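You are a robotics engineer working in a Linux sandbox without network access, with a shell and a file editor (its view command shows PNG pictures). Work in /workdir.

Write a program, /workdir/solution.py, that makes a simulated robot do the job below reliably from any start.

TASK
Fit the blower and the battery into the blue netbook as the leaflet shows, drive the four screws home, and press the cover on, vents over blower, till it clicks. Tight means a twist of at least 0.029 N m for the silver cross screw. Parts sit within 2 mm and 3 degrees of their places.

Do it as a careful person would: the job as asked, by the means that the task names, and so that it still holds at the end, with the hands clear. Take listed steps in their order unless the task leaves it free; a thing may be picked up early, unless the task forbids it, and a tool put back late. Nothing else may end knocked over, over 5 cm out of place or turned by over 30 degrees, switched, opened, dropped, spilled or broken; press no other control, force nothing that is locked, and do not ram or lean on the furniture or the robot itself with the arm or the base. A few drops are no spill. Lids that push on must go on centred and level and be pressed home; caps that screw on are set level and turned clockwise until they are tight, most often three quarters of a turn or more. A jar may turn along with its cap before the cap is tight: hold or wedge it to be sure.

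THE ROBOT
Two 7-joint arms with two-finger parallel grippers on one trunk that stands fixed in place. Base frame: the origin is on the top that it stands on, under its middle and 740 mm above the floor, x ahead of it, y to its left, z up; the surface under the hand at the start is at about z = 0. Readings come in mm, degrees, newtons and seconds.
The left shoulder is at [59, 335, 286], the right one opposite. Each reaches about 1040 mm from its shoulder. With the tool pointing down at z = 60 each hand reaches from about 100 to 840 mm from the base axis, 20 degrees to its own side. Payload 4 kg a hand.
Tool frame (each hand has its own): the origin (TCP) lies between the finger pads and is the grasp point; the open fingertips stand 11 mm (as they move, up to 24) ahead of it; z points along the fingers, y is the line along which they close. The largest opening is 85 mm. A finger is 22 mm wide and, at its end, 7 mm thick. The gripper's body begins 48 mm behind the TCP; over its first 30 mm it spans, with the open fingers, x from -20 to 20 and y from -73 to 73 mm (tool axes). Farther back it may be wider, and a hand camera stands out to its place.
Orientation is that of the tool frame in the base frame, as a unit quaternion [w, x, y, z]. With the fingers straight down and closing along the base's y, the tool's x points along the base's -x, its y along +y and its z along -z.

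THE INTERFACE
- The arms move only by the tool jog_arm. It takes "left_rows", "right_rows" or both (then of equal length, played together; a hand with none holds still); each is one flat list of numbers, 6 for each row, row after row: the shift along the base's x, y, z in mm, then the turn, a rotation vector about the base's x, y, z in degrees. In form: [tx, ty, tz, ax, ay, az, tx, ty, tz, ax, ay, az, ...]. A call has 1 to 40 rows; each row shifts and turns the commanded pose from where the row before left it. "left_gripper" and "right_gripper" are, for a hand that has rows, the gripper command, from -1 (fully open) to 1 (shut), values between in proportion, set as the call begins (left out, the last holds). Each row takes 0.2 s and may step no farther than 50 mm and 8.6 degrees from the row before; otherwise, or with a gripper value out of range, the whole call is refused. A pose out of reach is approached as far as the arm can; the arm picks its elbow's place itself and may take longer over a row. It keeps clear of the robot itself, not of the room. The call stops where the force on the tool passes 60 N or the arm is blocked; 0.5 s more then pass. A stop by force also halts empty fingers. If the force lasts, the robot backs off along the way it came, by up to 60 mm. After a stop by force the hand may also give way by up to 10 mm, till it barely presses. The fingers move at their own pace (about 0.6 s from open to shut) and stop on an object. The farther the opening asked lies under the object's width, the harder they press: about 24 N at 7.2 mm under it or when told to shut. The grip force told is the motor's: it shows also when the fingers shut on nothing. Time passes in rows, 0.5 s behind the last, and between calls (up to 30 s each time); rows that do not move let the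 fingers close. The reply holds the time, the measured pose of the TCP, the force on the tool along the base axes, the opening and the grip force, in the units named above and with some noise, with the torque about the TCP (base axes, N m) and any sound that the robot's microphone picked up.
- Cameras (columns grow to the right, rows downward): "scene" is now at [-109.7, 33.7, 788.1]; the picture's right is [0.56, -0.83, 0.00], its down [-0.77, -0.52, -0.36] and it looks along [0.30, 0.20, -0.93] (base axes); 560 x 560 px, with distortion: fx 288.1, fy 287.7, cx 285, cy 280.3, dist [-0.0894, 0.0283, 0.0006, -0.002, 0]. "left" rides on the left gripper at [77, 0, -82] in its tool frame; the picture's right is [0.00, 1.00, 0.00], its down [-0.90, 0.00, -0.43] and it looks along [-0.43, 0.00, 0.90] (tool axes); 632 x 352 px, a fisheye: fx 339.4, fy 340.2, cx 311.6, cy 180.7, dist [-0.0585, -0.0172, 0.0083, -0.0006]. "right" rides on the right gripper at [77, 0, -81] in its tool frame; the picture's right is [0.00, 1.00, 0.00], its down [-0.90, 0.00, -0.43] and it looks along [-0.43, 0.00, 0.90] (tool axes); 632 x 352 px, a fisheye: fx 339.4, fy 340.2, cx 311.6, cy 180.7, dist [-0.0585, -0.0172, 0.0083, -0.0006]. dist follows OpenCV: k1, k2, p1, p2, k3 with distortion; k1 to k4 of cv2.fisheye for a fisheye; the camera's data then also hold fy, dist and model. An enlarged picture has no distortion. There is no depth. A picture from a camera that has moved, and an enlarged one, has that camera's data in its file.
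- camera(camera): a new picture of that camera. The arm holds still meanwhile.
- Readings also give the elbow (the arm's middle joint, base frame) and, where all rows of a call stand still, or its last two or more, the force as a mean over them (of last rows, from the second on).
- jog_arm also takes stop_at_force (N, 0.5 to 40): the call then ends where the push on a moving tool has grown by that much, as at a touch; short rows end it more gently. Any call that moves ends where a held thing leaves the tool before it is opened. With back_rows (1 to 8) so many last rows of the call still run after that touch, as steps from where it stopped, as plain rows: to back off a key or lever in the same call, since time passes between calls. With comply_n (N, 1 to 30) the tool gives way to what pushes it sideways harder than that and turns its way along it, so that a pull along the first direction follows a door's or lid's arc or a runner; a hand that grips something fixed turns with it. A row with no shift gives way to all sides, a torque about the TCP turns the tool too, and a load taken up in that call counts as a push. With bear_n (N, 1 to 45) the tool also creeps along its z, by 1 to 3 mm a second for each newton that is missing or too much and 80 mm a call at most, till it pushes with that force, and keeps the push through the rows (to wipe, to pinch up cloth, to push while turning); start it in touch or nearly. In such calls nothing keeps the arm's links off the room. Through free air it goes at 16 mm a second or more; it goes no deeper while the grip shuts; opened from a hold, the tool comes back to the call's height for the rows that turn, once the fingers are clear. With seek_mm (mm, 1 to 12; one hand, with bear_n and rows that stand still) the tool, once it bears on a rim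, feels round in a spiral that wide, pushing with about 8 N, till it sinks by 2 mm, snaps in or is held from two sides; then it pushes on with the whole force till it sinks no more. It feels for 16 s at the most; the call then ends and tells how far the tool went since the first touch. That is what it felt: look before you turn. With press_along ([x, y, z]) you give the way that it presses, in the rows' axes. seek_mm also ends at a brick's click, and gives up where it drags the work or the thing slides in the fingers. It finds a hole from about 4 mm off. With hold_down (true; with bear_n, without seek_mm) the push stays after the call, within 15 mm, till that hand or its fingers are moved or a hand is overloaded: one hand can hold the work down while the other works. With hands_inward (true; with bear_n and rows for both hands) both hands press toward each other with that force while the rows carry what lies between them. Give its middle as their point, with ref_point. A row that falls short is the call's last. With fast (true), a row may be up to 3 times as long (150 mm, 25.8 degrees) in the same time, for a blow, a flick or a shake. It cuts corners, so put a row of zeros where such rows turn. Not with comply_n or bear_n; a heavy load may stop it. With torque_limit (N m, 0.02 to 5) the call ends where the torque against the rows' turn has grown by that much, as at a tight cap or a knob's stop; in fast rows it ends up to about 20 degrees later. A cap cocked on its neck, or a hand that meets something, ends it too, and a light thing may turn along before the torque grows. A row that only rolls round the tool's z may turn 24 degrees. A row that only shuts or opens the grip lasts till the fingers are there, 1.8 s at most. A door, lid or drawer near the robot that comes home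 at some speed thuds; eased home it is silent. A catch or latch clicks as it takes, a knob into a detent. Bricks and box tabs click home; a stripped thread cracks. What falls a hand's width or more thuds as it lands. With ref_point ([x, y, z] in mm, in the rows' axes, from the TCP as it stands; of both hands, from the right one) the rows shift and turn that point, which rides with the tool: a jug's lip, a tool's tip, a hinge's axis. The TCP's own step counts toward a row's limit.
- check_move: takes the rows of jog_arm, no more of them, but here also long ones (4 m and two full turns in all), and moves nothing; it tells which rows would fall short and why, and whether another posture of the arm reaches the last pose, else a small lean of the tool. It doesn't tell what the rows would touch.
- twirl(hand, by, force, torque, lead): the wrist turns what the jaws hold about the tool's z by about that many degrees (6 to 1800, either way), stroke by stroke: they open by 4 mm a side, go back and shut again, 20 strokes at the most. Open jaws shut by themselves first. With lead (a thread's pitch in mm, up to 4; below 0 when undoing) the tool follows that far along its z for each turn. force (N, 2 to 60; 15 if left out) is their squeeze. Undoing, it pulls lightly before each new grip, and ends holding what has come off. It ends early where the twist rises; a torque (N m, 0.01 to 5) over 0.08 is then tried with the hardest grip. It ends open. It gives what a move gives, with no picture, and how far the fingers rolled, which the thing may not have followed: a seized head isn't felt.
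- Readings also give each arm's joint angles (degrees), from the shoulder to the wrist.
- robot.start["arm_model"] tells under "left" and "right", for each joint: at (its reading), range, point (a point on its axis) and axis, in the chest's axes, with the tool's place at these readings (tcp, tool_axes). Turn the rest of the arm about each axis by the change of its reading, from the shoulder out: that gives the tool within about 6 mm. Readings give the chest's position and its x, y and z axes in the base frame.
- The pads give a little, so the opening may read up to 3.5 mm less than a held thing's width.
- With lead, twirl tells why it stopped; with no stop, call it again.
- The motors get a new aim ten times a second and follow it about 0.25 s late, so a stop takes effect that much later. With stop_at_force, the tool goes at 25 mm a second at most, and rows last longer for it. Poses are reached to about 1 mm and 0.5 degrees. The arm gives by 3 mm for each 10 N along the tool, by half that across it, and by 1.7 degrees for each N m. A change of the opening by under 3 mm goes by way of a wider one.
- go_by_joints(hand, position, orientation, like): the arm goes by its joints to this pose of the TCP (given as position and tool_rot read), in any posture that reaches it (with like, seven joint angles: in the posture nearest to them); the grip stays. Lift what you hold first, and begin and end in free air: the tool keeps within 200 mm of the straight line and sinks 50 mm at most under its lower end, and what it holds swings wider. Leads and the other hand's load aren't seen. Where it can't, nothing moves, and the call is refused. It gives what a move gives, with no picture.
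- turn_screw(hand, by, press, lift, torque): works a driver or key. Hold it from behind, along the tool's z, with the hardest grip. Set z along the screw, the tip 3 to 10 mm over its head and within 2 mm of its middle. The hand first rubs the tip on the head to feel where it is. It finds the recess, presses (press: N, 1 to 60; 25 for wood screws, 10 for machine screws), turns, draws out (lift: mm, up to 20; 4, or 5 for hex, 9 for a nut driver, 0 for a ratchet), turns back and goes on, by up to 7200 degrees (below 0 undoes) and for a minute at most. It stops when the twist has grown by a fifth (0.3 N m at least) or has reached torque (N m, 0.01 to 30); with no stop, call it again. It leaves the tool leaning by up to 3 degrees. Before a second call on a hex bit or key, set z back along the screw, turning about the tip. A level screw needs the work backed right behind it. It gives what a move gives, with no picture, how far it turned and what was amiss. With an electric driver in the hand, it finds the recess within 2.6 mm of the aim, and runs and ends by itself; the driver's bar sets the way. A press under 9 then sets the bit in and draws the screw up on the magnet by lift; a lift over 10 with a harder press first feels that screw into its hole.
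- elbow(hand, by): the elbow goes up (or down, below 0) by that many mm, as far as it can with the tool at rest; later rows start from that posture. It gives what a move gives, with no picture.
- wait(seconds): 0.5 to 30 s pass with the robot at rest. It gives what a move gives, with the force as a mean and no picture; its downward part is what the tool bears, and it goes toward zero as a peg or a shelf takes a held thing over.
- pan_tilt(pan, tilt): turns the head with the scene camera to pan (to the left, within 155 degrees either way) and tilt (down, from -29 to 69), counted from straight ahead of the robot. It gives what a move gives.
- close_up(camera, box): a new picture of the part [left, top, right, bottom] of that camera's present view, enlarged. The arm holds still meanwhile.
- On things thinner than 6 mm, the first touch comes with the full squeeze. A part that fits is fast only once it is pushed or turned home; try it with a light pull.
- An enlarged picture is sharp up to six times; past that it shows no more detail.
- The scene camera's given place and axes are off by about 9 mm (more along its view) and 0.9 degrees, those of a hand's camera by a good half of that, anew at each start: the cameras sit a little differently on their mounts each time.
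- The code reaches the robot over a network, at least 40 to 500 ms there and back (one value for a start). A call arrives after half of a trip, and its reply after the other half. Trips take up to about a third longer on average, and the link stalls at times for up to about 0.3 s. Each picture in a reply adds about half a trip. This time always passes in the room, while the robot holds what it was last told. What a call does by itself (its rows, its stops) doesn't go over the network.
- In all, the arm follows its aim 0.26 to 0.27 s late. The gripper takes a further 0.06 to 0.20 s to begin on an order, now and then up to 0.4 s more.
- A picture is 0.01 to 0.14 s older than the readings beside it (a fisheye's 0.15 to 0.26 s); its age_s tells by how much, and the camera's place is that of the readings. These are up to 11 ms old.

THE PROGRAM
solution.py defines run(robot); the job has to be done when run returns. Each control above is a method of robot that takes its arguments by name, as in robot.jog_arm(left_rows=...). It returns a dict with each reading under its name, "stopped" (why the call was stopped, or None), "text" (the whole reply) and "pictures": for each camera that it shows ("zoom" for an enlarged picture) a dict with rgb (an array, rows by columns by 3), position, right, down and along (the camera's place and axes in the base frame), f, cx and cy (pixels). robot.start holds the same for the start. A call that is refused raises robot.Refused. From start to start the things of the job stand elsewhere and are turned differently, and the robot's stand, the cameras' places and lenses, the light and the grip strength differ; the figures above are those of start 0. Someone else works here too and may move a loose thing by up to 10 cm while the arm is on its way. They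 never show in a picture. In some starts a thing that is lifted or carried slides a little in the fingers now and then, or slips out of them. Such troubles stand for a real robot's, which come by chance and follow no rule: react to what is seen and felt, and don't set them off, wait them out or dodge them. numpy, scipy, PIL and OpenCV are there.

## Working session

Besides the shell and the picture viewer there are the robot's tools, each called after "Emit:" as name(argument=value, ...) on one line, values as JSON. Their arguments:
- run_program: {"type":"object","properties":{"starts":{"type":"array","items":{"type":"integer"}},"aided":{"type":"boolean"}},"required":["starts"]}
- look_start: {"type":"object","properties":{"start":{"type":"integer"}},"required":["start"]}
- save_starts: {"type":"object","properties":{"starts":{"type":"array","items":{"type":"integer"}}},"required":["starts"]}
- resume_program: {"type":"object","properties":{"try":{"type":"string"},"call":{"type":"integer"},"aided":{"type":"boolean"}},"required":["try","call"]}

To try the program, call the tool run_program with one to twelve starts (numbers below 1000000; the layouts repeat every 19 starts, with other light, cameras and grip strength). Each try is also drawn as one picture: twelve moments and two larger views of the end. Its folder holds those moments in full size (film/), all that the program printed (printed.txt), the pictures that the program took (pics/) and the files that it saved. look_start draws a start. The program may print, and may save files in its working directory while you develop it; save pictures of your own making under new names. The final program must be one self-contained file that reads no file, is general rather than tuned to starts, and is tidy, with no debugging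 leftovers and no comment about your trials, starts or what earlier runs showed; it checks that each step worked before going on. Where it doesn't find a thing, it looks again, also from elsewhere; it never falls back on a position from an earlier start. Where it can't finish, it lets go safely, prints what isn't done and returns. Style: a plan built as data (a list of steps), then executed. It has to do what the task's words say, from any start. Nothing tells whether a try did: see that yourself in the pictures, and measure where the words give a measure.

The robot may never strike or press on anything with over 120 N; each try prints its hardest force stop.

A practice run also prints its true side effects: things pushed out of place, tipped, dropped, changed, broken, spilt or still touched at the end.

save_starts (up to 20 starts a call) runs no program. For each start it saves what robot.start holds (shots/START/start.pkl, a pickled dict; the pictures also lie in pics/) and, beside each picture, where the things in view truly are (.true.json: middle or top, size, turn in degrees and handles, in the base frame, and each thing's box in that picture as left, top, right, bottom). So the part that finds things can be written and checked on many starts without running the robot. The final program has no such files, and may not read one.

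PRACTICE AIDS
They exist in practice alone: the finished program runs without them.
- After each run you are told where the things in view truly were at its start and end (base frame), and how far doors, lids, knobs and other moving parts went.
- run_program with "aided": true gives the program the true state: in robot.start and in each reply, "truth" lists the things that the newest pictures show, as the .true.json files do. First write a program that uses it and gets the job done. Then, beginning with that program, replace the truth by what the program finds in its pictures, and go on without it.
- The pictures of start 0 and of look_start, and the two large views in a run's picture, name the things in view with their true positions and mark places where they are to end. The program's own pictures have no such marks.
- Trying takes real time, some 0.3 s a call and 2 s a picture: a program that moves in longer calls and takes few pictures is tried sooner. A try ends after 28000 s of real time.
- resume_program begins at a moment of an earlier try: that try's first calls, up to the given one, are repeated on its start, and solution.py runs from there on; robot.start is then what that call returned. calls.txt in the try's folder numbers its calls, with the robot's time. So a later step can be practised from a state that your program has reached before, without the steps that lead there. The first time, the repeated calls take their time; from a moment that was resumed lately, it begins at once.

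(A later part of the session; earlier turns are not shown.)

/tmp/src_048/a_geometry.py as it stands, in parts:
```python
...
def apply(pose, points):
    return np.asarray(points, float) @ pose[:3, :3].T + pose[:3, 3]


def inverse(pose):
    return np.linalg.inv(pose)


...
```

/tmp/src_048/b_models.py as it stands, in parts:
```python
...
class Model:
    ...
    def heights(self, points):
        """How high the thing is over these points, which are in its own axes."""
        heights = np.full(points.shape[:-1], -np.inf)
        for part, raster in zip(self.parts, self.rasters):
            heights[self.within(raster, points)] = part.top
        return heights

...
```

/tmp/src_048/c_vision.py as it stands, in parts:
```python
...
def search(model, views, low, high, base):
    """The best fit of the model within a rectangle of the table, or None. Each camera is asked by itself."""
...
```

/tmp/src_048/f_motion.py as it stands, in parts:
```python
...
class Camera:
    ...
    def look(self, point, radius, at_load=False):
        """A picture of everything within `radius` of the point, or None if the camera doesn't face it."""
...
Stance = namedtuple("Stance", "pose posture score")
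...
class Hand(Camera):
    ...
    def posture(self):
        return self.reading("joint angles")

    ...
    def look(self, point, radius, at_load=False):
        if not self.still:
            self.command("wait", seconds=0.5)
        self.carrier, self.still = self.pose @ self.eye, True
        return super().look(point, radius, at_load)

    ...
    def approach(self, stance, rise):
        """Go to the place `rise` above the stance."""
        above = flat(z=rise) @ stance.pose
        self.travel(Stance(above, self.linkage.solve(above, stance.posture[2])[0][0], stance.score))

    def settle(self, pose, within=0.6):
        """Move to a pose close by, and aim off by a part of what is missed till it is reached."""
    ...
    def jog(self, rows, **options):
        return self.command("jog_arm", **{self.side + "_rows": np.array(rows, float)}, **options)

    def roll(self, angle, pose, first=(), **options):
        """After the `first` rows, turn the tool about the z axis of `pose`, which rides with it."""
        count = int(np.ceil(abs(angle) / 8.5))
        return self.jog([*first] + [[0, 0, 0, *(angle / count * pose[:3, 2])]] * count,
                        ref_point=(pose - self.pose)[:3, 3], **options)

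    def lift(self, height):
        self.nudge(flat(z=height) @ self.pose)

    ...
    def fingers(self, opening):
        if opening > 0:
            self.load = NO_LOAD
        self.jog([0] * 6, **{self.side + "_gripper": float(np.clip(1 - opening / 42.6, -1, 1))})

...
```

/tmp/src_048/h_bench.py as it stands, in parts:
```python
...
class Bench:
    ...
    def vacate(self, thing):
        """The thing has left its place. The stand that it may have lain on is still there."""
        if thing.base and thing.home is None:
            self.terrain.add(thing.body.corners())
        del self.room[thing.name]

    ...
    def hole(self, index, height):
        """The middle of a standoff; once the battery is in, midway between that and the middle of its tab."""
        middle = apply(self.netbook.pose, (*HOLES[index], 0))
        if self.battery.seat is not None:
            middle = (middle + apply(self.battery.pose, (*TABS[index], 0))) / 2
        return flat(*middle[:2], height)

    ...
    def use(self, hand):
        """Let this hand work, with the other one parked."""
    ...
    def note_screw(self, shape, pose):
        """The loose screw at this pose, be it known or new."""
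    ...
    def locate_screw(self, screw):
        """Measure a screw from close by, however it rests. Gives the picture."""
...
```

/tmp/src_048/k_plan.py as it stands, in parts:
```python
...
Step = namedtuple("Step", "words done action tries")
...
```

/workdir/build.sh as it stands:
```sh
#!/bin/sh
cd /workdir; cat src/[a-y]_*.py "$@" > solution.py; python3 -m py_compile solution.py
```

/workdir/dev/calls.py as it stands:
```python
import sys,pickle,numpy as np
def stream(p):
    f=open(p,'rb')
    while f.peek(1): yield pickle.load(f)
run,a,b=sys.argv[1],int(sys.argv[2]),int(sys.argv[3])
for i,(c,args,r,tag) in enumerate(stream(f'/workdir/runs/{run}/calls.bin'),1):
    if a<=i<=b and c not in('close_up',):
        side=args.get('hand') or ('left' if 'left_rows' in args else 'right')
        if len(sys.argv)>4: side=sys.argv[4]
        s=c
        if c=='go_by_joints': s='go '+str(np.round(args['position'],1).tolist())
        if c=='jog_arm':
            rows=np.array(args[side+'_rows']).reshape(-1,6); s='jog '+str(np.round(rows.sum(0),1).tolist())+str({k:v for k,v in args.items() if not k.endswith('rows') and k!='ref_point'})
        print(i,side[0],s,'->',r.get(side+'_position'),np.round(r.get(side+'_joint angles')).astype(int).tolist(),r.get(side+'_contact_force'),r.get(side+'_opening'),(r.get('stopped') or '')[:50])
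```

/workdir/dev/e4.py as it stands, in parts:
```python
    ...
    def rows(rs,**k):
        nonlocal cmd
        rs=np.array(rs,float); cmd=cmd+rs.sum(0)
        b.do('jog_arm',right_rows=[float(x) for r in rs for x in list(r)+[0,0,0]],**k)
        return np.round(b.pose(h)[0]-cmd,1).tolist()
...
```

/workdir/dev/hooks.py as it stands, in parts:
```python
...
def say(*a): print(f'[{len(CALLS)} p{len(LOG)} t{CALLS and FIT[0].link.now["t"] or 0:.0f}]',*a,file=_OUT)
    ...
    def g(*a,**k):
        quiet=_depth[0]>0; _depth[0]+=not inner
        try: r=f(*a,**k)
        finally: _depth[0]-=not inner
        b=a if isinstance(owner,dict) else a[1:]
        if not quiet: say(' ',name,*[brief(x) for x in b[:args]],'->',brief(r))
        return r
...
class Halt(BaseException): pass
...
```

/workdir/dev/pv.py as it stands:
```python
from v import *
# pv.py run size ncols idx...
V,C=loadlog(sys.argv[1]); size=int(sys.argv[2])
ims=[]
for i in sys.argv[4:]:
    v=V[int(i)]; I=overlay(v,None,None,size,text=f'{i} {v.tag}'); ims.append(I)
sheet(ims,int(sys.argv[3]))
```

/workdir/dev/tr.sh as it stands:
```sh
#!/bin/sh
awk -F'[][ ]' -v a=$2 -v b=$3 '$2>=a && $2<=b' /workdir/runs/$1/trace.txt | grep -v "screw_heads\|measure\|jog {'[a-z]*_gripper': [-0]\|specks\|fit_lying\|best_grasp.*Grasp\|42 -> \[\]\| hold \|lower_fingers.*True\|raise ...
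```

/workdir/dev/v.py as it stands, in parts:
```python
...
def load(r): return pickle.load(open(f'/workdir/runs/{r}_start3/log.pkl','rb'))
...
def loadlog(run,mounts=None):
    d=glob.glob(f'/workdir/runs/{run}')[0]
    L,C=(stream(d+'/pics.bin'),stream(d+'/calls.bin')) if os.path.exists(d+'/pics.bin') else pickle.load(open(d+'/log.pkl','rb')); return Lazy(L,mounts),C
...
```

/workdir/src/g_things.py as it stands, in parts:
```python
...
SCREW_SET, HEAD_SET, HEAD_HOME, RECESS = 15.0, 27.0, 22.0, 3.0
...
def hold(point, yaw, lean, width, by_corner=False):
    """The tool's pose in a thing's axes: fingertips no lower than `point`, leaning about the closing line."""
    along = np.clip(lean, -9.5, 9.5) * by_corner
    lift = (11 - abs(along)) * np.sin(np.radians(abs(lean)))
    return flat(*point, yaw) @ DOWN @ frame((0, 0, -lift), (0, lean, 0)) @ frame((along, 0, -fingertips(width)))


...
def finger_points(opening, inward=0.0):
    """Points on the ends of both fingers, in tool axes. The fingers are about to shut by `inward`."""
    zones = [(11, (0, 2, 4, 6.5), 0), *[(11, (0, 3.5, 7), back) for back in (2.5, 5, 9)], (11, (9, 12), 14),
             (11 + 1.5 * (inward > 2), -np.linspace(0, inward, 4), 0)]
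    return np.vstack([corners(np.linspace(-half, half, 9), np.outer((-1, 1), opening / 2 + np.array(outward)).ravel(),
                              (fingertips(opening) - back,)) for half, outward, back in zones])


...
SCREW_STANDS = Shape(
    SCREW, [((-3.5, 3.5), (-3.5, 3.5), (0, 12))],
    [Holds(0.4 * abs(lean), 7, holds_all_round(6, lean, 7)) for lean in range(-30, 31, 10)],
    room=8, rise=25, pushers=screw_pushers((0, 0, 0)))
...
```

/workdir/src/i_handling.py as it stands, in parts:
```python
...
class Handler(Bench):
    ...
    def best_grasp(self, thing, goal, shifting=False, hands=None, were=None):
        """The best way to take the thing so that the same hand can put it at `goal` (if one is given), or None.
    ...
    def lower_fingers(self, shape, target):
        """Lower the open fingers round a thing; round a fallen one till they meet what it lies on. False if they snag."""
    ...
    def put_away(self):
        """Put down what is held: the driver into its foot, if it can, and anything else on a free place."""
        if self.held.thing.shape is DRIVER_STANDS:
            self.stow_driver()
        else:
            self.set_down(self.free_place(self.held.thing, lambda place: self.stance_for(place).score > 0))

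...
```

```bash
cd /workdir/dev; python3 calls.py 050_start131 20 36; python3 - <<'E'
from v import *
V,C=loadlog('050_start131')
for i in range(5):
    print(i,[(t['centre'],t['yaw'],t.get('tilt')) for t in V[i].truth if 'screw' in t['name'] and t['centre'][1]>300])
E
python3 pv.py 050_start131 400 3 2 3 4
```

```text
21 r go [253.8, 304.5, 89.8] -> [253.6, 304.6, 89.5] [73, 52, 0, 66, 0, 52, 3] [-0.1, -0.7, -0.3] 70.1 
22 r wait -> [253.7, 304.5, 89.7] [73, 52, 0, 66, 0, 52, 3] [1.0, 0.7, -0.5] 70.1 
24 r jog [0.0, 0.0, 0.0, 0.0, 0.0, 0.0]{'right_gripper': 0.647887323943662} -> [253.7, 304.5, 89.5] [73, 52, 0, 66, 0, 52, 3] [1.2, 0.8, -0.2] 15.6 
25 r go [404.7, 352.7, 100.1] -> [404.6, 353.1, 100.0] [67, 53, 0, 73, 28, 22, -14] [0.1, 0.1, 0.3] 15.6 
26 r go [400.1, 394.6, 112.4] -> [399.8, 394.3, 112.4] [61, 54, -1, 80, 56, -8, -29] [-0.3, 0.1, 0.3] 15.6 
27 r go [274.4, 347.4, 84.1] -> [274.2, 347.5, 84.4] [56, 55, -2, 87, 91, -38, -51] [-0.4, -1.1, 0.2] 15.6 
28 r go [274.5, 347.4, 59.1] -> [274.6, 347.9, 59.3] [56, 58, -2, 87, 88, -38, -47] [0.5, -0.1, 0.0] 15.6 
29 r jog [0.0, 0.0, -20.0, 0.0, 0.0, 0.0]{'stop_at_force': 4} -> [274.7, 348.2, 39.2] [55, 60, -2, 86, 86, -37, -43] [0.4, 0.9, 1.0] 15.1 
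30 r jog [0.0, 0.0, -14.0, 0.0, 0.0, 0.0]{'stop_at_force': 1.5} -> [274.7, 348.2, 38.9] [55, 60, -2, 86, 86, -37, -44] [0.2, 1.7, 0.3] 15.1 stopped in row 3 (right hand): the force on the to
31 r jog [0.0, 0.0, 0.0, 0.0, 0.0, 0.0]{'right_gripper': 1.0} -> [274.7, 348.0, 38.7] [55, 60, -2, 86, 86, -37, -44] [-1.0, 0.1, -0.5] 0.0 
32 r jog [0.0, 0.0, 0.0, 0.0, 0.0, 0.0]{'right_gripper': 0.647887323943662} -> [274.8, 348.1, 38.8] [55, 60, -2, 86, 86, -37, -44] [-0.6, -0.4, 0.7] 14.7 
33 r go [274.8, 348.1, 63.8] -> [274.8, 347.7, 63.3] [55, 58, -2, 87, 88, -38, -47] [0.8, 0.3, -1.0] 14.7 
34 r go [343.3, 392.8, 91.3] -> [343.1, 392.6, 91.6] [66, 54, -2, 84, 49, -5, -35] [-0.1, 0.2, -0.7] 14.7 
35 r go [252.0, 333.1, 77.2] -> [252.4, 333.1, 77.5] [77, 50, 0, 80, 16, 28, -30] [0.3, -0.8, -0.2] 14.7 
36 r wait -> [251.7, 333.3, 77.1] [77, 50, 0, 80, 16, 28, -30] [-0.5, -0.1, 0.0] 14.7 
0 [([238.0, 363.0, 13.0], 149.0, 75)]
1 [([242.0, 361.0, 13.0], 141.0, 75)]
2 [([269.0, 363.0, 13.0], 155.0, 75)]
3 [([269.0, 363.0, 13.0], 155.0, 75)]
4 [([281.0, 379.0, 13.0], 153.0, 75)]
```

```bash
cd /workdir/dev; cat > t3.py <<'E'
import sys,pickle,numpy as np,glob,re,collections
def stream(p):
    f=open(p,'rb')
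    while f.peek(1): yield pickle.load(f)
tot=collections.Counter(); 
for d in sorted(glob.glob('/workdir/runs/04[68]_*')+glob.glob('/workdir/runs/050_*')):
    prev=None
    for i,(c,a,r,tag) in enumerate(stream(d+'/calls.bin'),1):
        if c=='jog_arm' and a.get('stop_at_force',9)<=3 and 'bear_n' not in a:
            side='left' if 'left_rows' in a else 'right'; rows=np.array(a[side+'_rows']).reshape(-1,6)
            tot[a['stop_at_force']]+=1
            m=re.search(r'row (\d+)',r['stopped'] or '')
            dz=r[side+'_position'][2]-prev[side+'_position'][2]
            if m and dz>-2.0 and rows[0,2]<0: print(d[-12:],i,a['stop_at_force'],'rows',len(rows),'sum',rows[:,2].sum().round(1),'dz',round(dz,1),'z',r[side+'_position'][2],prev[side+'_contact_force'],r[side+'_contact_force'],r['stopped'][11:100])
        if 'left_position' in r: prev=r
print(tot)
E
python3 t3.py | cut -c1-230
```

```text
046_start120 114 3 rows 16 sum -9.2 dz -0.7 z 40.3 [-1.4, 0.0, 0.4] [-0.8, -0.1, -0.8] row 3 (left hand): the force on the tool changed by as much as was asked; the commanded p
046_start120 116 3 rows 18 sum -10.4 dz -1.3 z 41.3 [-0.3, 0.3, -0.4] [0.1, 0.7, 0.2] row 5 (left hand): the force on the tool changed by as much as was asked; the commanded p
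046_start121 135 3 rows 15 sum -8.7 dz -1.5 z 37.6 [0.5, 0.3, -2.2] [-0.1, -0.9, -0.3] row 6 (right hand): the force on the tool changed by as much as was asked; the commanded 
046_start121 139 3 rows 16 sum -9.0 dz -0.6 z 38.6 [0.8, 0.5, -2.1] [-1.1, -0.9, -0.1] row 7 (right hand): the force on the tool changed by as much as was asked; the commanded 
046_start121 150 3 rows 14 sum -8.2 dz -0.8 z 38.4 [0.2, 0.6, -1.7] [-0.3, -0.3, -1.8] row 6 (right hand): the force on the tool changed by as much as was asked; the commanded 
046_start123 97 3 rows 14 sum -7.8 dz 0.0 z 40.8 [-3.8, -1.1, 0.3] [-1.9, -0.3, 0.7] row 5 (right hand): the force on the tool changed by as much as was asked; the commanded 
046_start124 111 3 rows 15 sum -8.6 dz -1.6 z 36.4 [-0.5, 0.5, -1.3] [0.8, 1.1, -1.2] row 7 (right hand): the force on the tool changed by as much as was asked; the commanded 
046_start124 118 3 rows 15 sum -9.0 dz -1.6 z 37.0 [0.1, 0.3, -1.2] [0.8, 0.1, -1.8] row 6 (right hand): the force on the tool changed by as much as was asked; the commanded 
046_start124 126 3 rows 15 sum -8.8 dz -1.9 z 35.9 [0.2, -0.3, -1.9] [0.0, -0.2, -1.7] row 6 (right hand): the force on the tool changed by as much as was asked; the commanded 
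046_start124 131 3 rows 15 sum -8.7 dz -1.3 z 36.0 [1.1, 0.3, -1.2] [0.0, -0.4, -0.7] row 8 (right hand): the force on the tool changed by as much as was asked; the commanded 
046_start124 136 3 rows 15 sum -8.8 dz -1.7 z 36.5 [0.6, -0.7, -2.0] [0.1, 0.3, -1.3] row 5 (right hand): the force on the tool changed by as much as was asked; the commanded 
046_start124 139 3 rows 16 sum -9.3 dz -1.1 z 37.0 [0.2, -0.1, -1.7] [-0.1, 0.4, -1.6] row 6 (right hand): the force on the tool changed by as much as was asked; the commanded 
046_start124 144 3 rows 17 sum -9.8 dz -1.6 z 37.1 [-0.7, -0.2, -1.8] [0.1, 0.6, -0.8] row 8 (right hand): the force on the tool changed by as much as was asked; the commanded 
046_start124 153 3 rows 15 sum -9.0 dz -1.9 z 36.8 [-0.3, 1.2, -1.6] [0.1, -0.8, -1.4] row 6 (right hand): the force on the tool changed by as much as was asked; the commanded 
046_start124 155 3 rows 16 sum -9.6 dz -1.9 z 36.6 [0.9, 0.7, -0.8] [-0.1, 0.0, -0.9] row 8 (right hand): the force on the tool changed by as much as was asked; the commanded 
046_start126 178 2 rows 13 sum -7.2 dz -1.0 z 49.4 [0.7, -0.9, 0.3] [0.3, 0.1, -0.4] row 5 (right hand): the force on the tool changed by as much as was asked; the commanded 
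046_start126 264 2 rows 14 sum -7.9 dz -1.8 z 51.6 [0.2, 0.7, 0.1] [-1.2, -0.6, -0.4] row 6 (right hand): the force on the tool changed by as much as was asked; the commanded 
046_start126 271 2 rows 14 sum -7.9 dz -1.8 z 51.7 [0.2, 0.3, -0.3] [0.1, -0.8, 0.0] row 6 (right hand): the force on the tool changed by as much as was asked; the commanded 
046_start126 274 2 rows 14 sum -8.2 dz -1.8 z 51.7 [0.2, -0.1, 0.2] [-0.1, 0.8, 1.0] row 6 (right hand): the force on the tool changed by as much as was asked; the commanded 
046_start126 281 2 rows 14 sum -8.1 dz -1.6 z 51.7 [0.2, -0.1, -0.1] [1.3, 0.0, 0.6] row 6 (right hand): the force on the tool changed by as much as was asked; the commanded 
046_start126 285 2 rows 14 sum -8.2 dz -1.9 z 51.4 [-0.7, 0.5, -0.7] [0.2, 0.6, 0.2] row 6 (right hand): the force on the tool changed by as much as was asked; the commanded 
046_start126 300 2 rows 14 sum -8.1 dz -1.9 z 51.5 [0.1, 0.3, -0.7] [-0.6, 0.2, 0.0] row 6 (right hand): the force on the tool changed by as much as was asked; the commanded 
046_start126 303 2 rows 14 sum -8.0 dz -1.9 z 51.5 [0.2, -0.1, 1.1] [0.0, 0.4, -0.3] row 6 (right hand): the force on the tool changed by as much as was asked; the commanded 
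046_start126 308 2 rows 14 sum -8.0 dz -1.6 z 51.7 [-0.5, 0.2, -0.2] [0.2, 0.1, 0.2] row 5 (right hand): the force on the tool changed by as much as was asked; the commanded 
046_start126 312 2 rows 14 sum -8.2 dz -1.9 z 51.7 [1.0, 1.1, -1.0] [0.2, 0.5, -0.2] row 6 (right hand): the force on the tool changed by as much as was asked; the commanded 
046_start127 142 3 rows 22 sum -13.0 dz -1.4 z 41.4 [0.0, 0.2, -0.9] [1.0, 0.1, 1.2] row 7 (left hand): the force on the tool changed by as much as was asked; the commanded p
046_start127 145 3 rows 22 sum -13.1 dz -1.7 z 41.2 [-0.6, 0.6, 0.2] [0.2, 0.1, -0.2] row 7 (left hand): the force on the tool changed by as much as was asked; the commanded p
046_start127 147 3 rows 22 sum -12.9 dz -1.9 z 41.1 [-1.1, -0.2, -1.1] [0.0, -0.6, 0.2] row 6 (left hand): the force on the tool changed by as much as was asked; the commanded p
046_start128 92 3 rows 19 sum -10.8 dz -1.8 z 40.9 [-0.6, 0.1, -0.3] [0.6, -0.4, 0.7] row 9 (right hand): the force on the tool changed by as much as was asked; the commanded 
046_start128 102 3 rows 19 sum -10.9 dz -1.6 z 40.8 [-0.9, -0.3, 0.6] [-1.2, 1.5, 0.6] row 8 (right hand): the force on the tool changed by as much as was asked; the commanded 
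046_start128 107 3 rows 18 sum -10.8 dz -1.8 z 41.1 [0.3, 0.1, -0.4] [0.7, 0.3, 0.6] row 8 (right hand): the force on the tool changed by as much as was asked; the commanded 
046_start128 115 3 rows 19 sum -11.0 dz -1.8 z 40.9 [-0.7, -0.4, -1.0] [0.0, 0.5, 0.8] row 8 (right hand): the force on the tool changed by as much as was asked; the commanded 
046_start129 119 3 rows 21 sum -12.2 dz -1.8 z 41.1 [0.8, -0.2, -0.4] [-0.1, 0.0, 0.7] row 8 (left hand): the force on the tool changed by as much as was asked; the commanded p
046_start129 121 3 rows 21 sum -12.0 dz -1.9 z 41.3 [-0.4, 0.6, -0.9] [0.9, -0.3, 0.8] row 8 (left hand): the force on the tool changed by as much as was asked; the commanded p
046_start129 166 3 rows 17 sum -9.6 dz -0.2 z 41.1 [-0.5, -0.1, -2.0] [-0.9, -0.2, -1.0] row 4 (right hand): the force on the tool changed by as much as was asked; the commanded 
048_start130 136 3 rows 12 sum -6.9 dz -1.1 z 38.1 [-4.1, 1.3, 0.4] [-2.8, 0.9, -0.5] row 4 (left hand): the force on the tool changed by as much as was asked; the commanded p
048_start131 287 2 rows 14 sum -8.2 dz -1.7 z 50.4 [-0.2, 0.1, -0.1] [-0.2, 0.6, 0.2] row 6 (right hand): the force on the tool changed by as much as was asked; the commanded 
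048_start131 290 2 rows 15 sum -8.6 dz -1.8 z 50.5 [-0.3, -0.5, 0.0] [-0.1, -0.5, 0.1] row 6 (right hand): the force on the tool changed by as much as was asked; the commanded 
048_start131 294 2 rows 15 sum -8.7 dz -1.8 z 50.6 [-0.7, 0.4, 0.9] [0.6, -0.2, 0.5] row 8 (right hand): the force on the tool changed by as much as was asked; the commanded 
048_start131 720 1.5 rows 28 sum -14.0 dz 0.1 z 50.7 [-1.5, -0.6, 2.2] [-0.2, 0.4, 1.2] row 3 (right hand): the force on the tool changed by as much as was asked; the commanded 
048_start131 1065 1.5 rows 27 sum -16.0 dz 0.6 z 50.5 [1.8, -0.3, -0.8] [0.0, -0.7, -5.0] row 3 (right hand): the force on the tool changed by as much as was asked; the commanded 
048_start131 1166 1.5 rows 27 sum -16.0 dz 0.8 z 49.2 [2.3, 2.6, 3.0] [0.0, -0.3, -6.4] row 3 (right hand): the force on the tool changed by as much as was asked; the commanded 
048_start131 1400 1.5 rows 27 sum -16.0 dz 3.4 z 62.7 [3.1, 3.2, 17.5] [0.6, 2.6, 1.4] row 3 (right hand): the force on the tool changed by as much as was asked; the commanded 
048_start133 206 3 rows 16 sum -9.3 dz -0.5 z 41.8 [-3.6, -1.8, 2.4] [-1.6, -0.8, 0.9] row 4 (right hand): the force on the tool changed by as much as was asked; the commanded 
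048_start133 213 3 rows 12 sum -7.1 dz -1.9 z 37.9 [1.2, 0.2, 0.9] [0.4, 0.0, 0.6] row 7 (right hand): the force on the tool changed by as much as was asked; the commanded 
048_start133 218 3 rows 12 sum -7.1 dz -0.5 z 39.2 [-0.5, 2.7, -1.5] [-1.9, 0.7, 0.0] row 5 (right hand): the force on the tool changed by as much as was asked; the commanded 
048_start133 225 3 rows 12 sum -7.2 dz -0.3 z 39.9 [-4.8, 0.0, 0.8] [-3.0, 0.4, 0.0] row 5 (right hand): the force on the tool changed by as much as was asked; the commanded 
048_start133 235 3 rows 13 sum -7.4 dz -0.2 z 39.5 [-2.0, -1.9, -0.2] [-1.8, -3.3, 0.4] row 6 (right hand): the force on the tool changed by as much as was asked; the commanded 
048_start133 242 3 rows 13 sum -7.2 dz -1.9 z 37.9 [-0.4, 0.0, -0.2] [-1.1, -0.1, -0.3] row 8 (right hand): the force on the tool changed by as much as was asked; the commanded 
048_start133 257 3 rows 12 sum -6.6 dz -1.7 z 37.8 [0.2, 3.0, -1.0] [-1.2, 3.8, -0.1] row 8 (right hand): the force on the tool changed by as much as was asked; the commanded 
048_start133 262 3 rows 12 sum -7.0 dz -1.3 z 39.3 [-1.3, 3.1, 1.4] [-1.1, 1.2, -1.2] row 6 (right hand): the force on the tool changed by as much as was asked; the commanded 
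048_start133 265 3 rows 15 sum -8.5 dz -1.2 z 40.5 [-0.8, 0.0, -0.8] [-1.1, 1.1, 0.3] row 5 (right hand): the force on the tool changed by as much as was asked; the commanded 
048_start133 302 3 rows 21 sum -12.2 dz -1.3 z 43.7 [-0.4, 0.5, -0.5] [0.5, 0.1, 0.5] row 8 (right hand): the force on the tool changed by as much as was asked; the commanded 
048_start133 313 3 rows 19 sum -10.8 dz -1.7 z 42.8 [0.0, 0.8, 0.3] [-0.7, 0.2, 0.6] row 6 (right hand): the force on the tool changed by as much as was asked; the commanded 
048_start133 316 3 rows 19 sum -11.4 dz -0.9 z 43.7 [-0.8, -0.4, -1.0] [0.3, -0.5, 1.1] row 6 (right hand): the force on the tool changed by as much as was asked; the commanded 
048_start133 320 3 rows 21 sum -12.2 dz -1.9 z 43.7 [-0.1, -0.1, -0.2] [-0.4, 1.0, 0.8] row 8 (right hand): the force on the tool changed by as much as was asked; the commanded 
048_start133 323 3 rows 21 sum -12.2 dz -1.8 z 43.7 [0.1, 0.1, -0.1] [0.4, 0.3, 1.0] row 8 (right hand): the force on the tool changed by as much as was asked; the commanded 
048_start133 328 3 rows 21 sum -12.0 dz -1.3 z 44.5 [0.1, -0.8, 0.5] [0.5, 0.0, 0.1] row 3 (right hand): the held thing left the tool; the commanded pose is now the measured 
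048_start135 97 3 rows 21 sum -12.5 dz -1.7 z 41.5 [0.1, 0.4, -0.7] [-0.2, 0.5, -0.2] row 8 (right hand): the force on the tool changed by as much as was asked; the commanded 
048_start135 100 3 rows 22 sum -12.8 dz -1.7 z 41.2 [0.0, -0.4, -0.5] [-0.1, 0.0, 1.1] row 9 (right hand): the force on the tool changed by as much as was asked; the commanded 
048_start136 267 2 rows 13 sum -7.3 dz -1.9 z 49.7 [0.6, -0.5, -0.2] [-0.3, -1.0, 0.7] row 6 (left hand): the force on the tool changed by as much as was asked; the commanded p
048_start136 277 2 rows 12 sum -7.1 dz -1.8 z 49.8 [0.2, 0.3, -0.1] [0.3, 0.0, 0.5] row 5 (left hand): the force on the tool changed by as much as was asked; the commanded p
048_start136 280 2 rows 13 sum -7.3 dz -1.9 z 49.6 [0.2, 0.4, -0.2] [-0.1, 0.2, -0.1] row 5 (left hand): the force on the tool changed by as much as was asked; the commanded p
048_start136 286 2 rows 12 sum -7.0 dz -1.9 z 49.6 [0.1, -0.2, 0.1] [0.0, -0.4, 0.5] row 6 (left hand): the force on the tool changed by as much as was asked; the commanded p
048_start136 289 2 rows 12 sum -7.1 dz -1.7 z 49.7 [-0.3, 0.2, -0.1] [-0.4, -0.5, -0.1] row 6 (left hand): the force on the tool changed by as much as was asked; the commanded p
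048_start136 295 2 rows 12 sum -7.1 dz -1.7 z 49.7 [1.1, -0.2, -0.5] [-0.1, 0.7, 0.3] row 6 (left hand): the force on the tool changed by as much as was asked; the commanded p
048_start136 303 2 rows 12 sum -7.2 dz -1.9 z 49.6 [-0.2, -0.8, -0.3] [0.0, 0.6, 0.8] row 6 (left hand): the force on the tool changed by as much as was asked; the commanded p
048_start137 140 3 rows 20 sum -12.0 dz -1.7 z 41.2 [0.4, 1.0, -0.4] [0.1, 0.2, -0.1] row 7 (left hand): the force on the tool changed by as much as was asked; the commanded p
048_start137 143 3 rows 20 sum -12.0 dz -1.8 z 41.4 [0.3, 1.0, -0.5] [-0.5, 0.7, 0.0] row 6 (left hand): the force on the tool changed by as much as was asked; the commanded p
048_start138 101 3 rows 20 sum -11.9 dz -1.7 z 41.4 [0.8, 0.0, -0.9] [-0.5, 1.4, 0.9] row 8 (right hand): the force on the tool changed by as much as was asked; the commanded 
048_start138 105 3 rows 20 sum -11.9 dz -1.7 z 41.3 [-0.3, 0.4, -1.1] [-0.1, -0.3, 0.0] row 8 (right hand): the force on the tool changed by as much as was asked; the commanded 
048_start139 165 3 rows 14 sum -8.1 dz -0.9 z 40.7 [0.3, 0.0, -2.1] [0.3, 1.8, -0.7] row 7 (right hand): the force on the tool changed by as much as was asked; the commanded 
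048_start139 721 1.5 rows 27 sum -16.0 dz -0.5 z 47.8 [0.8, -2.0, 8.2] [-0.3, 0.5, -1.2] row 2 (right hand): the force on the tool changed by as much as was asked; the commanded 
048_start139 1112 2 rows 19 sum -11.0 dz 0.0 z 59.3 [0.4, -0.1, 4.2] [1.3, 0.3, 0.9] row 4 (right hand): the force on the tool changed by as much as was asked; the commanded 
048_start139 1121 2 rows 12 sum -6.8 dz -1.2 z 58.8 [0.6, -0.4, -0.3] [-0.1, 0.2, 0.8] row 6 (right hand): the force on the tool changed by as much as was asked; the commanded 
048_start139 1628 1.5 rows 27 sum -16.0 dz 0.2 z 40.7 [-0.7, 2.7, 0.6] [-0.6, -0.6, -1.7] row 5 (left hand): the force on the tool changed by as much as was asked; the commanded p
048_start139 2099 1.5 rows 28 sum -14.0 dz 0.1 z 39.2 [0.2, 1.6, 0.7] [0.6, 1.5, 1.9] row 4 (right hand): the force on the tool changed by as much as was asked; the commanded 
048_start139 2150 1.5 rows 28 sum -14.0 dz -1.9 z 40.1 [0.6, 0.1, -0.3] [0.2, 0.2, 0.8] row 5 (left hand): the force on the tool changed by as much as was asked; the commanded p
050_start131 30 1.5 rows 28 sum -14.0 dz -0.3 z 38.9 [0.4, 0.9, 1.0] [0.2, 1.7, 0.3] row 3 (right hand): the force on the tool changed by as much as was asked; the commanded 
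Counter({2: 439, 3: 340, 1.5: 70})
```

```bash
cd /workdir; for r in runs/04[68]_*; do awk '/STEP/{s=$0} /feel/ && s~/fit the battery/{print "B", $NF} /feel/ && s~/fit the blower/{print "F", $NF}' $r/trace.txt; done | awk '{printf "%s %d\n",$1,$2+0.5+10}' | sort | uniq -c | awk '{printf "%s %d:%d  ",$2,$3-10,$1}'; echo
```

```text
B 0:15  B 1:2  B 2:5  B 3:6  B 4:15  B 5:8  B 6:2  B -2:1  B -1:5  F 0:14  F 1:4  F 2:12  F 3:3  F 4:8  F 5:4  F 6:18  F 7:17  F 8:6  F -1:8  
```

View /tmp/a.png

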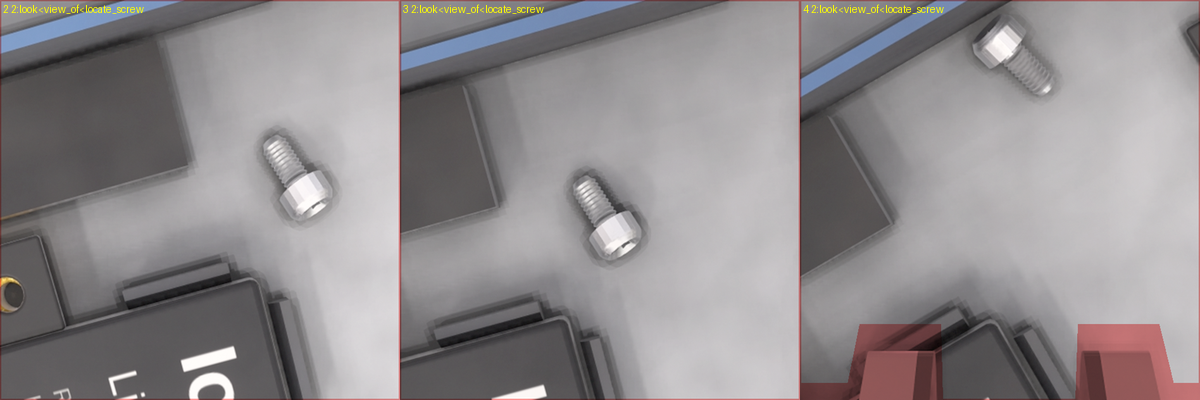

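```bash
cd /workdir; python3 - <<'E'
p='/workdir/src/g_things.py'; s=open(p).read()
s=s.replace("*[(11, (0, 3.5, 7), back) for back in (2.5, 5, 9)], (11, (9, 12), 14),","*[(11, (0, 2.5, 5, 7.5), back) for back in range(2, 17, 2)], (11, (9, 12), 14),")
s=s.replace("np.linspace(-half, half, 9), np.outer","np.linspace(-half, half, 2 if 0 < back < 17 and outward[0] == 0 else 12), np.outer")
open(p,'w').write(s)
E
grep -n "def finger_points" -A8 src/g_things.py
cat > dev/r.py <<'E'
RESUME=('048_start139',15); LIMIT=4
def _exp(f):
    for index in (1,0):
        hand=f.hand
        pose=f.hole(index,SCREW_SET); f.heights.pop(index); s=f.note_screw(SCREW_STANDS,pose)
        view=f.locate_screw(s); g=f.best_grasp(s,None); f.use(g.hand); hand=g.hand
        hand.fingers(15); hand.approach(Stance(s.pose@g.hold,g.posture,0),25)
        f.lower_fingers(s.shape,s.pose@g.hold); hand.fingers(0)
        for k in range(14):
            z=hand.pose[2,3]; r=hand.jog([[0,0,1.5,0,0,0]]*4,stop_at_force=3)
            say('pull',k,round(hand.pose[2,3]-z,1),hand.opening,r[hand.side+'_contact_force'],r['stopped'],hand.posture.round())
            if not r['stopped']: break
            if k%2 and k:
                hand.fingers(15); hand.settle(s.pose@g.hold); hand.fingers(0)
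            r=hand.roll(45,s.pose); say(r['text'][-200:].replace('\n',' '),r[hand.side+'_torque'])
        hand.lift(20); hand.look(apply(hand.pose,(0,0,25)),30)
        if hand.opening>3:
            f.hold(s,inverse(g.hold)); f.vacate(s); f.put_away()
    raise Halt()
_mp=make_plan
def make_plan(f):
    _mp(f); return [Step('exp',lambda:False,lambda:_exp(f),1)]
E
./build.sh dev/hooks.py dev/r.py
```

```text
55:def finger_points(opening, inward=0.0):
56-    """Points on the ends of both fingers, in tool axes. The fingers are about to shut by `inward`."""
57-    zones = [(11, (0, 2, 4, 6.5), 0), *[(11, (0, 2.5, 5, 7.5), back) for back in range(2, 17, 2)], (11, (9, 12), 14),
58-             (11 + 1.5 * (inward > 2), -np.linspace(0, inward, 4), 0)]
59-    return np.vstack([corners(np.linspace(-half, half, 2 if 0 < back < 17 and outward[0] == 0 else 12), np.outer((-1, 1), opening / 2 + np.array(outward)).ravel(),
60-                              (fingertips(opening) - back,)) for half, outward, back in zones])
61-
62-
63-def blade(yaw, lean, roll, opening):
```

Emit:
resume_program(try="048_start139", call=380, aided=true)

```text
start 139: the program ran to its end; ended at 795 s after 13 calls; force stops 0; side effects: none; picture: runs/051_start139/film.png
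truly, at the start (base frame, mm): netbook blower middle [243.0, -72.0, 4.0], turned -146.0 degrees; flat netbook battery middle [250.0, 78.0, 17.0], turned 0.0 degrees; silver cross screw middle [72.0, 105.0, 6.0], turned -47.0 degrees; silver cross screw middle [89.0, -116.0, 6.0], turned -48.0 degrees; silver cross screw middle [65.0, 218.0, 6.0], turned 98.0 degrees; blue netbook cover middle [105.0, 659.0, 22.0], turned 15.0 degrees; green cross screwdriver middle [336.0, -53.0, 70.0], turned -87.0 degrees; leaflet middle [512.0, 262.0, 133.0], turned -91.0 degrees; screwdriver foot middle [335.0, -53.0, 20.0], turned -87.0 degrees; battery rest middle [250.0, 71.0, 6.0], turned 0.0 degrees; blue netbook middle [235.0, 300.0, 13.0], turned -90.0 degrees; screw rail middle [150.0, -35.0, 9.0], turned -90.0 degrees; cover rest middle [125.0, 582.0, 10.0], turned 116.0 degrees
truly, at the end (base frame, mm): netbook blower middle [295.0, 386.0, 14.0], turned -90.0 degrees; flat netbook battery middle [209.0, 299.0, 15.0], turned -90.0 degrees; silver cross screw middle [192.0, 407.0, 21.0], turned -46.0 degrees; silver cross screw middle [101.0, 235.0, 3.0], turned 129.0 degrees; blue netbook cover middle [105.0, 659.0, 22.0], turned 15.0 degrees
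Stopped (exp: a screw is not where it was). Not done: exp.
```

```bash
cd /workdir; dev/tr.sh 051_start139 0 200 260
```

```text
[3 p1 t778]   screws_in p0 [234.2, 360.8, 15] 16 -> []
[6 p2 t782]   screws_in p1 [234.2, 360.8, 15] 16 -> []
[9 p3 t786]   screws_in p2 [234.2, 360.8, 15] 16 -> []
[13 p3 t794] END wall 337 cpu 2 MB 398 {'go_by_joints': (6, 6), 'wait': (3, 1), 'close_up': (3, 3), 'jog_arm': (1, 1)}
```

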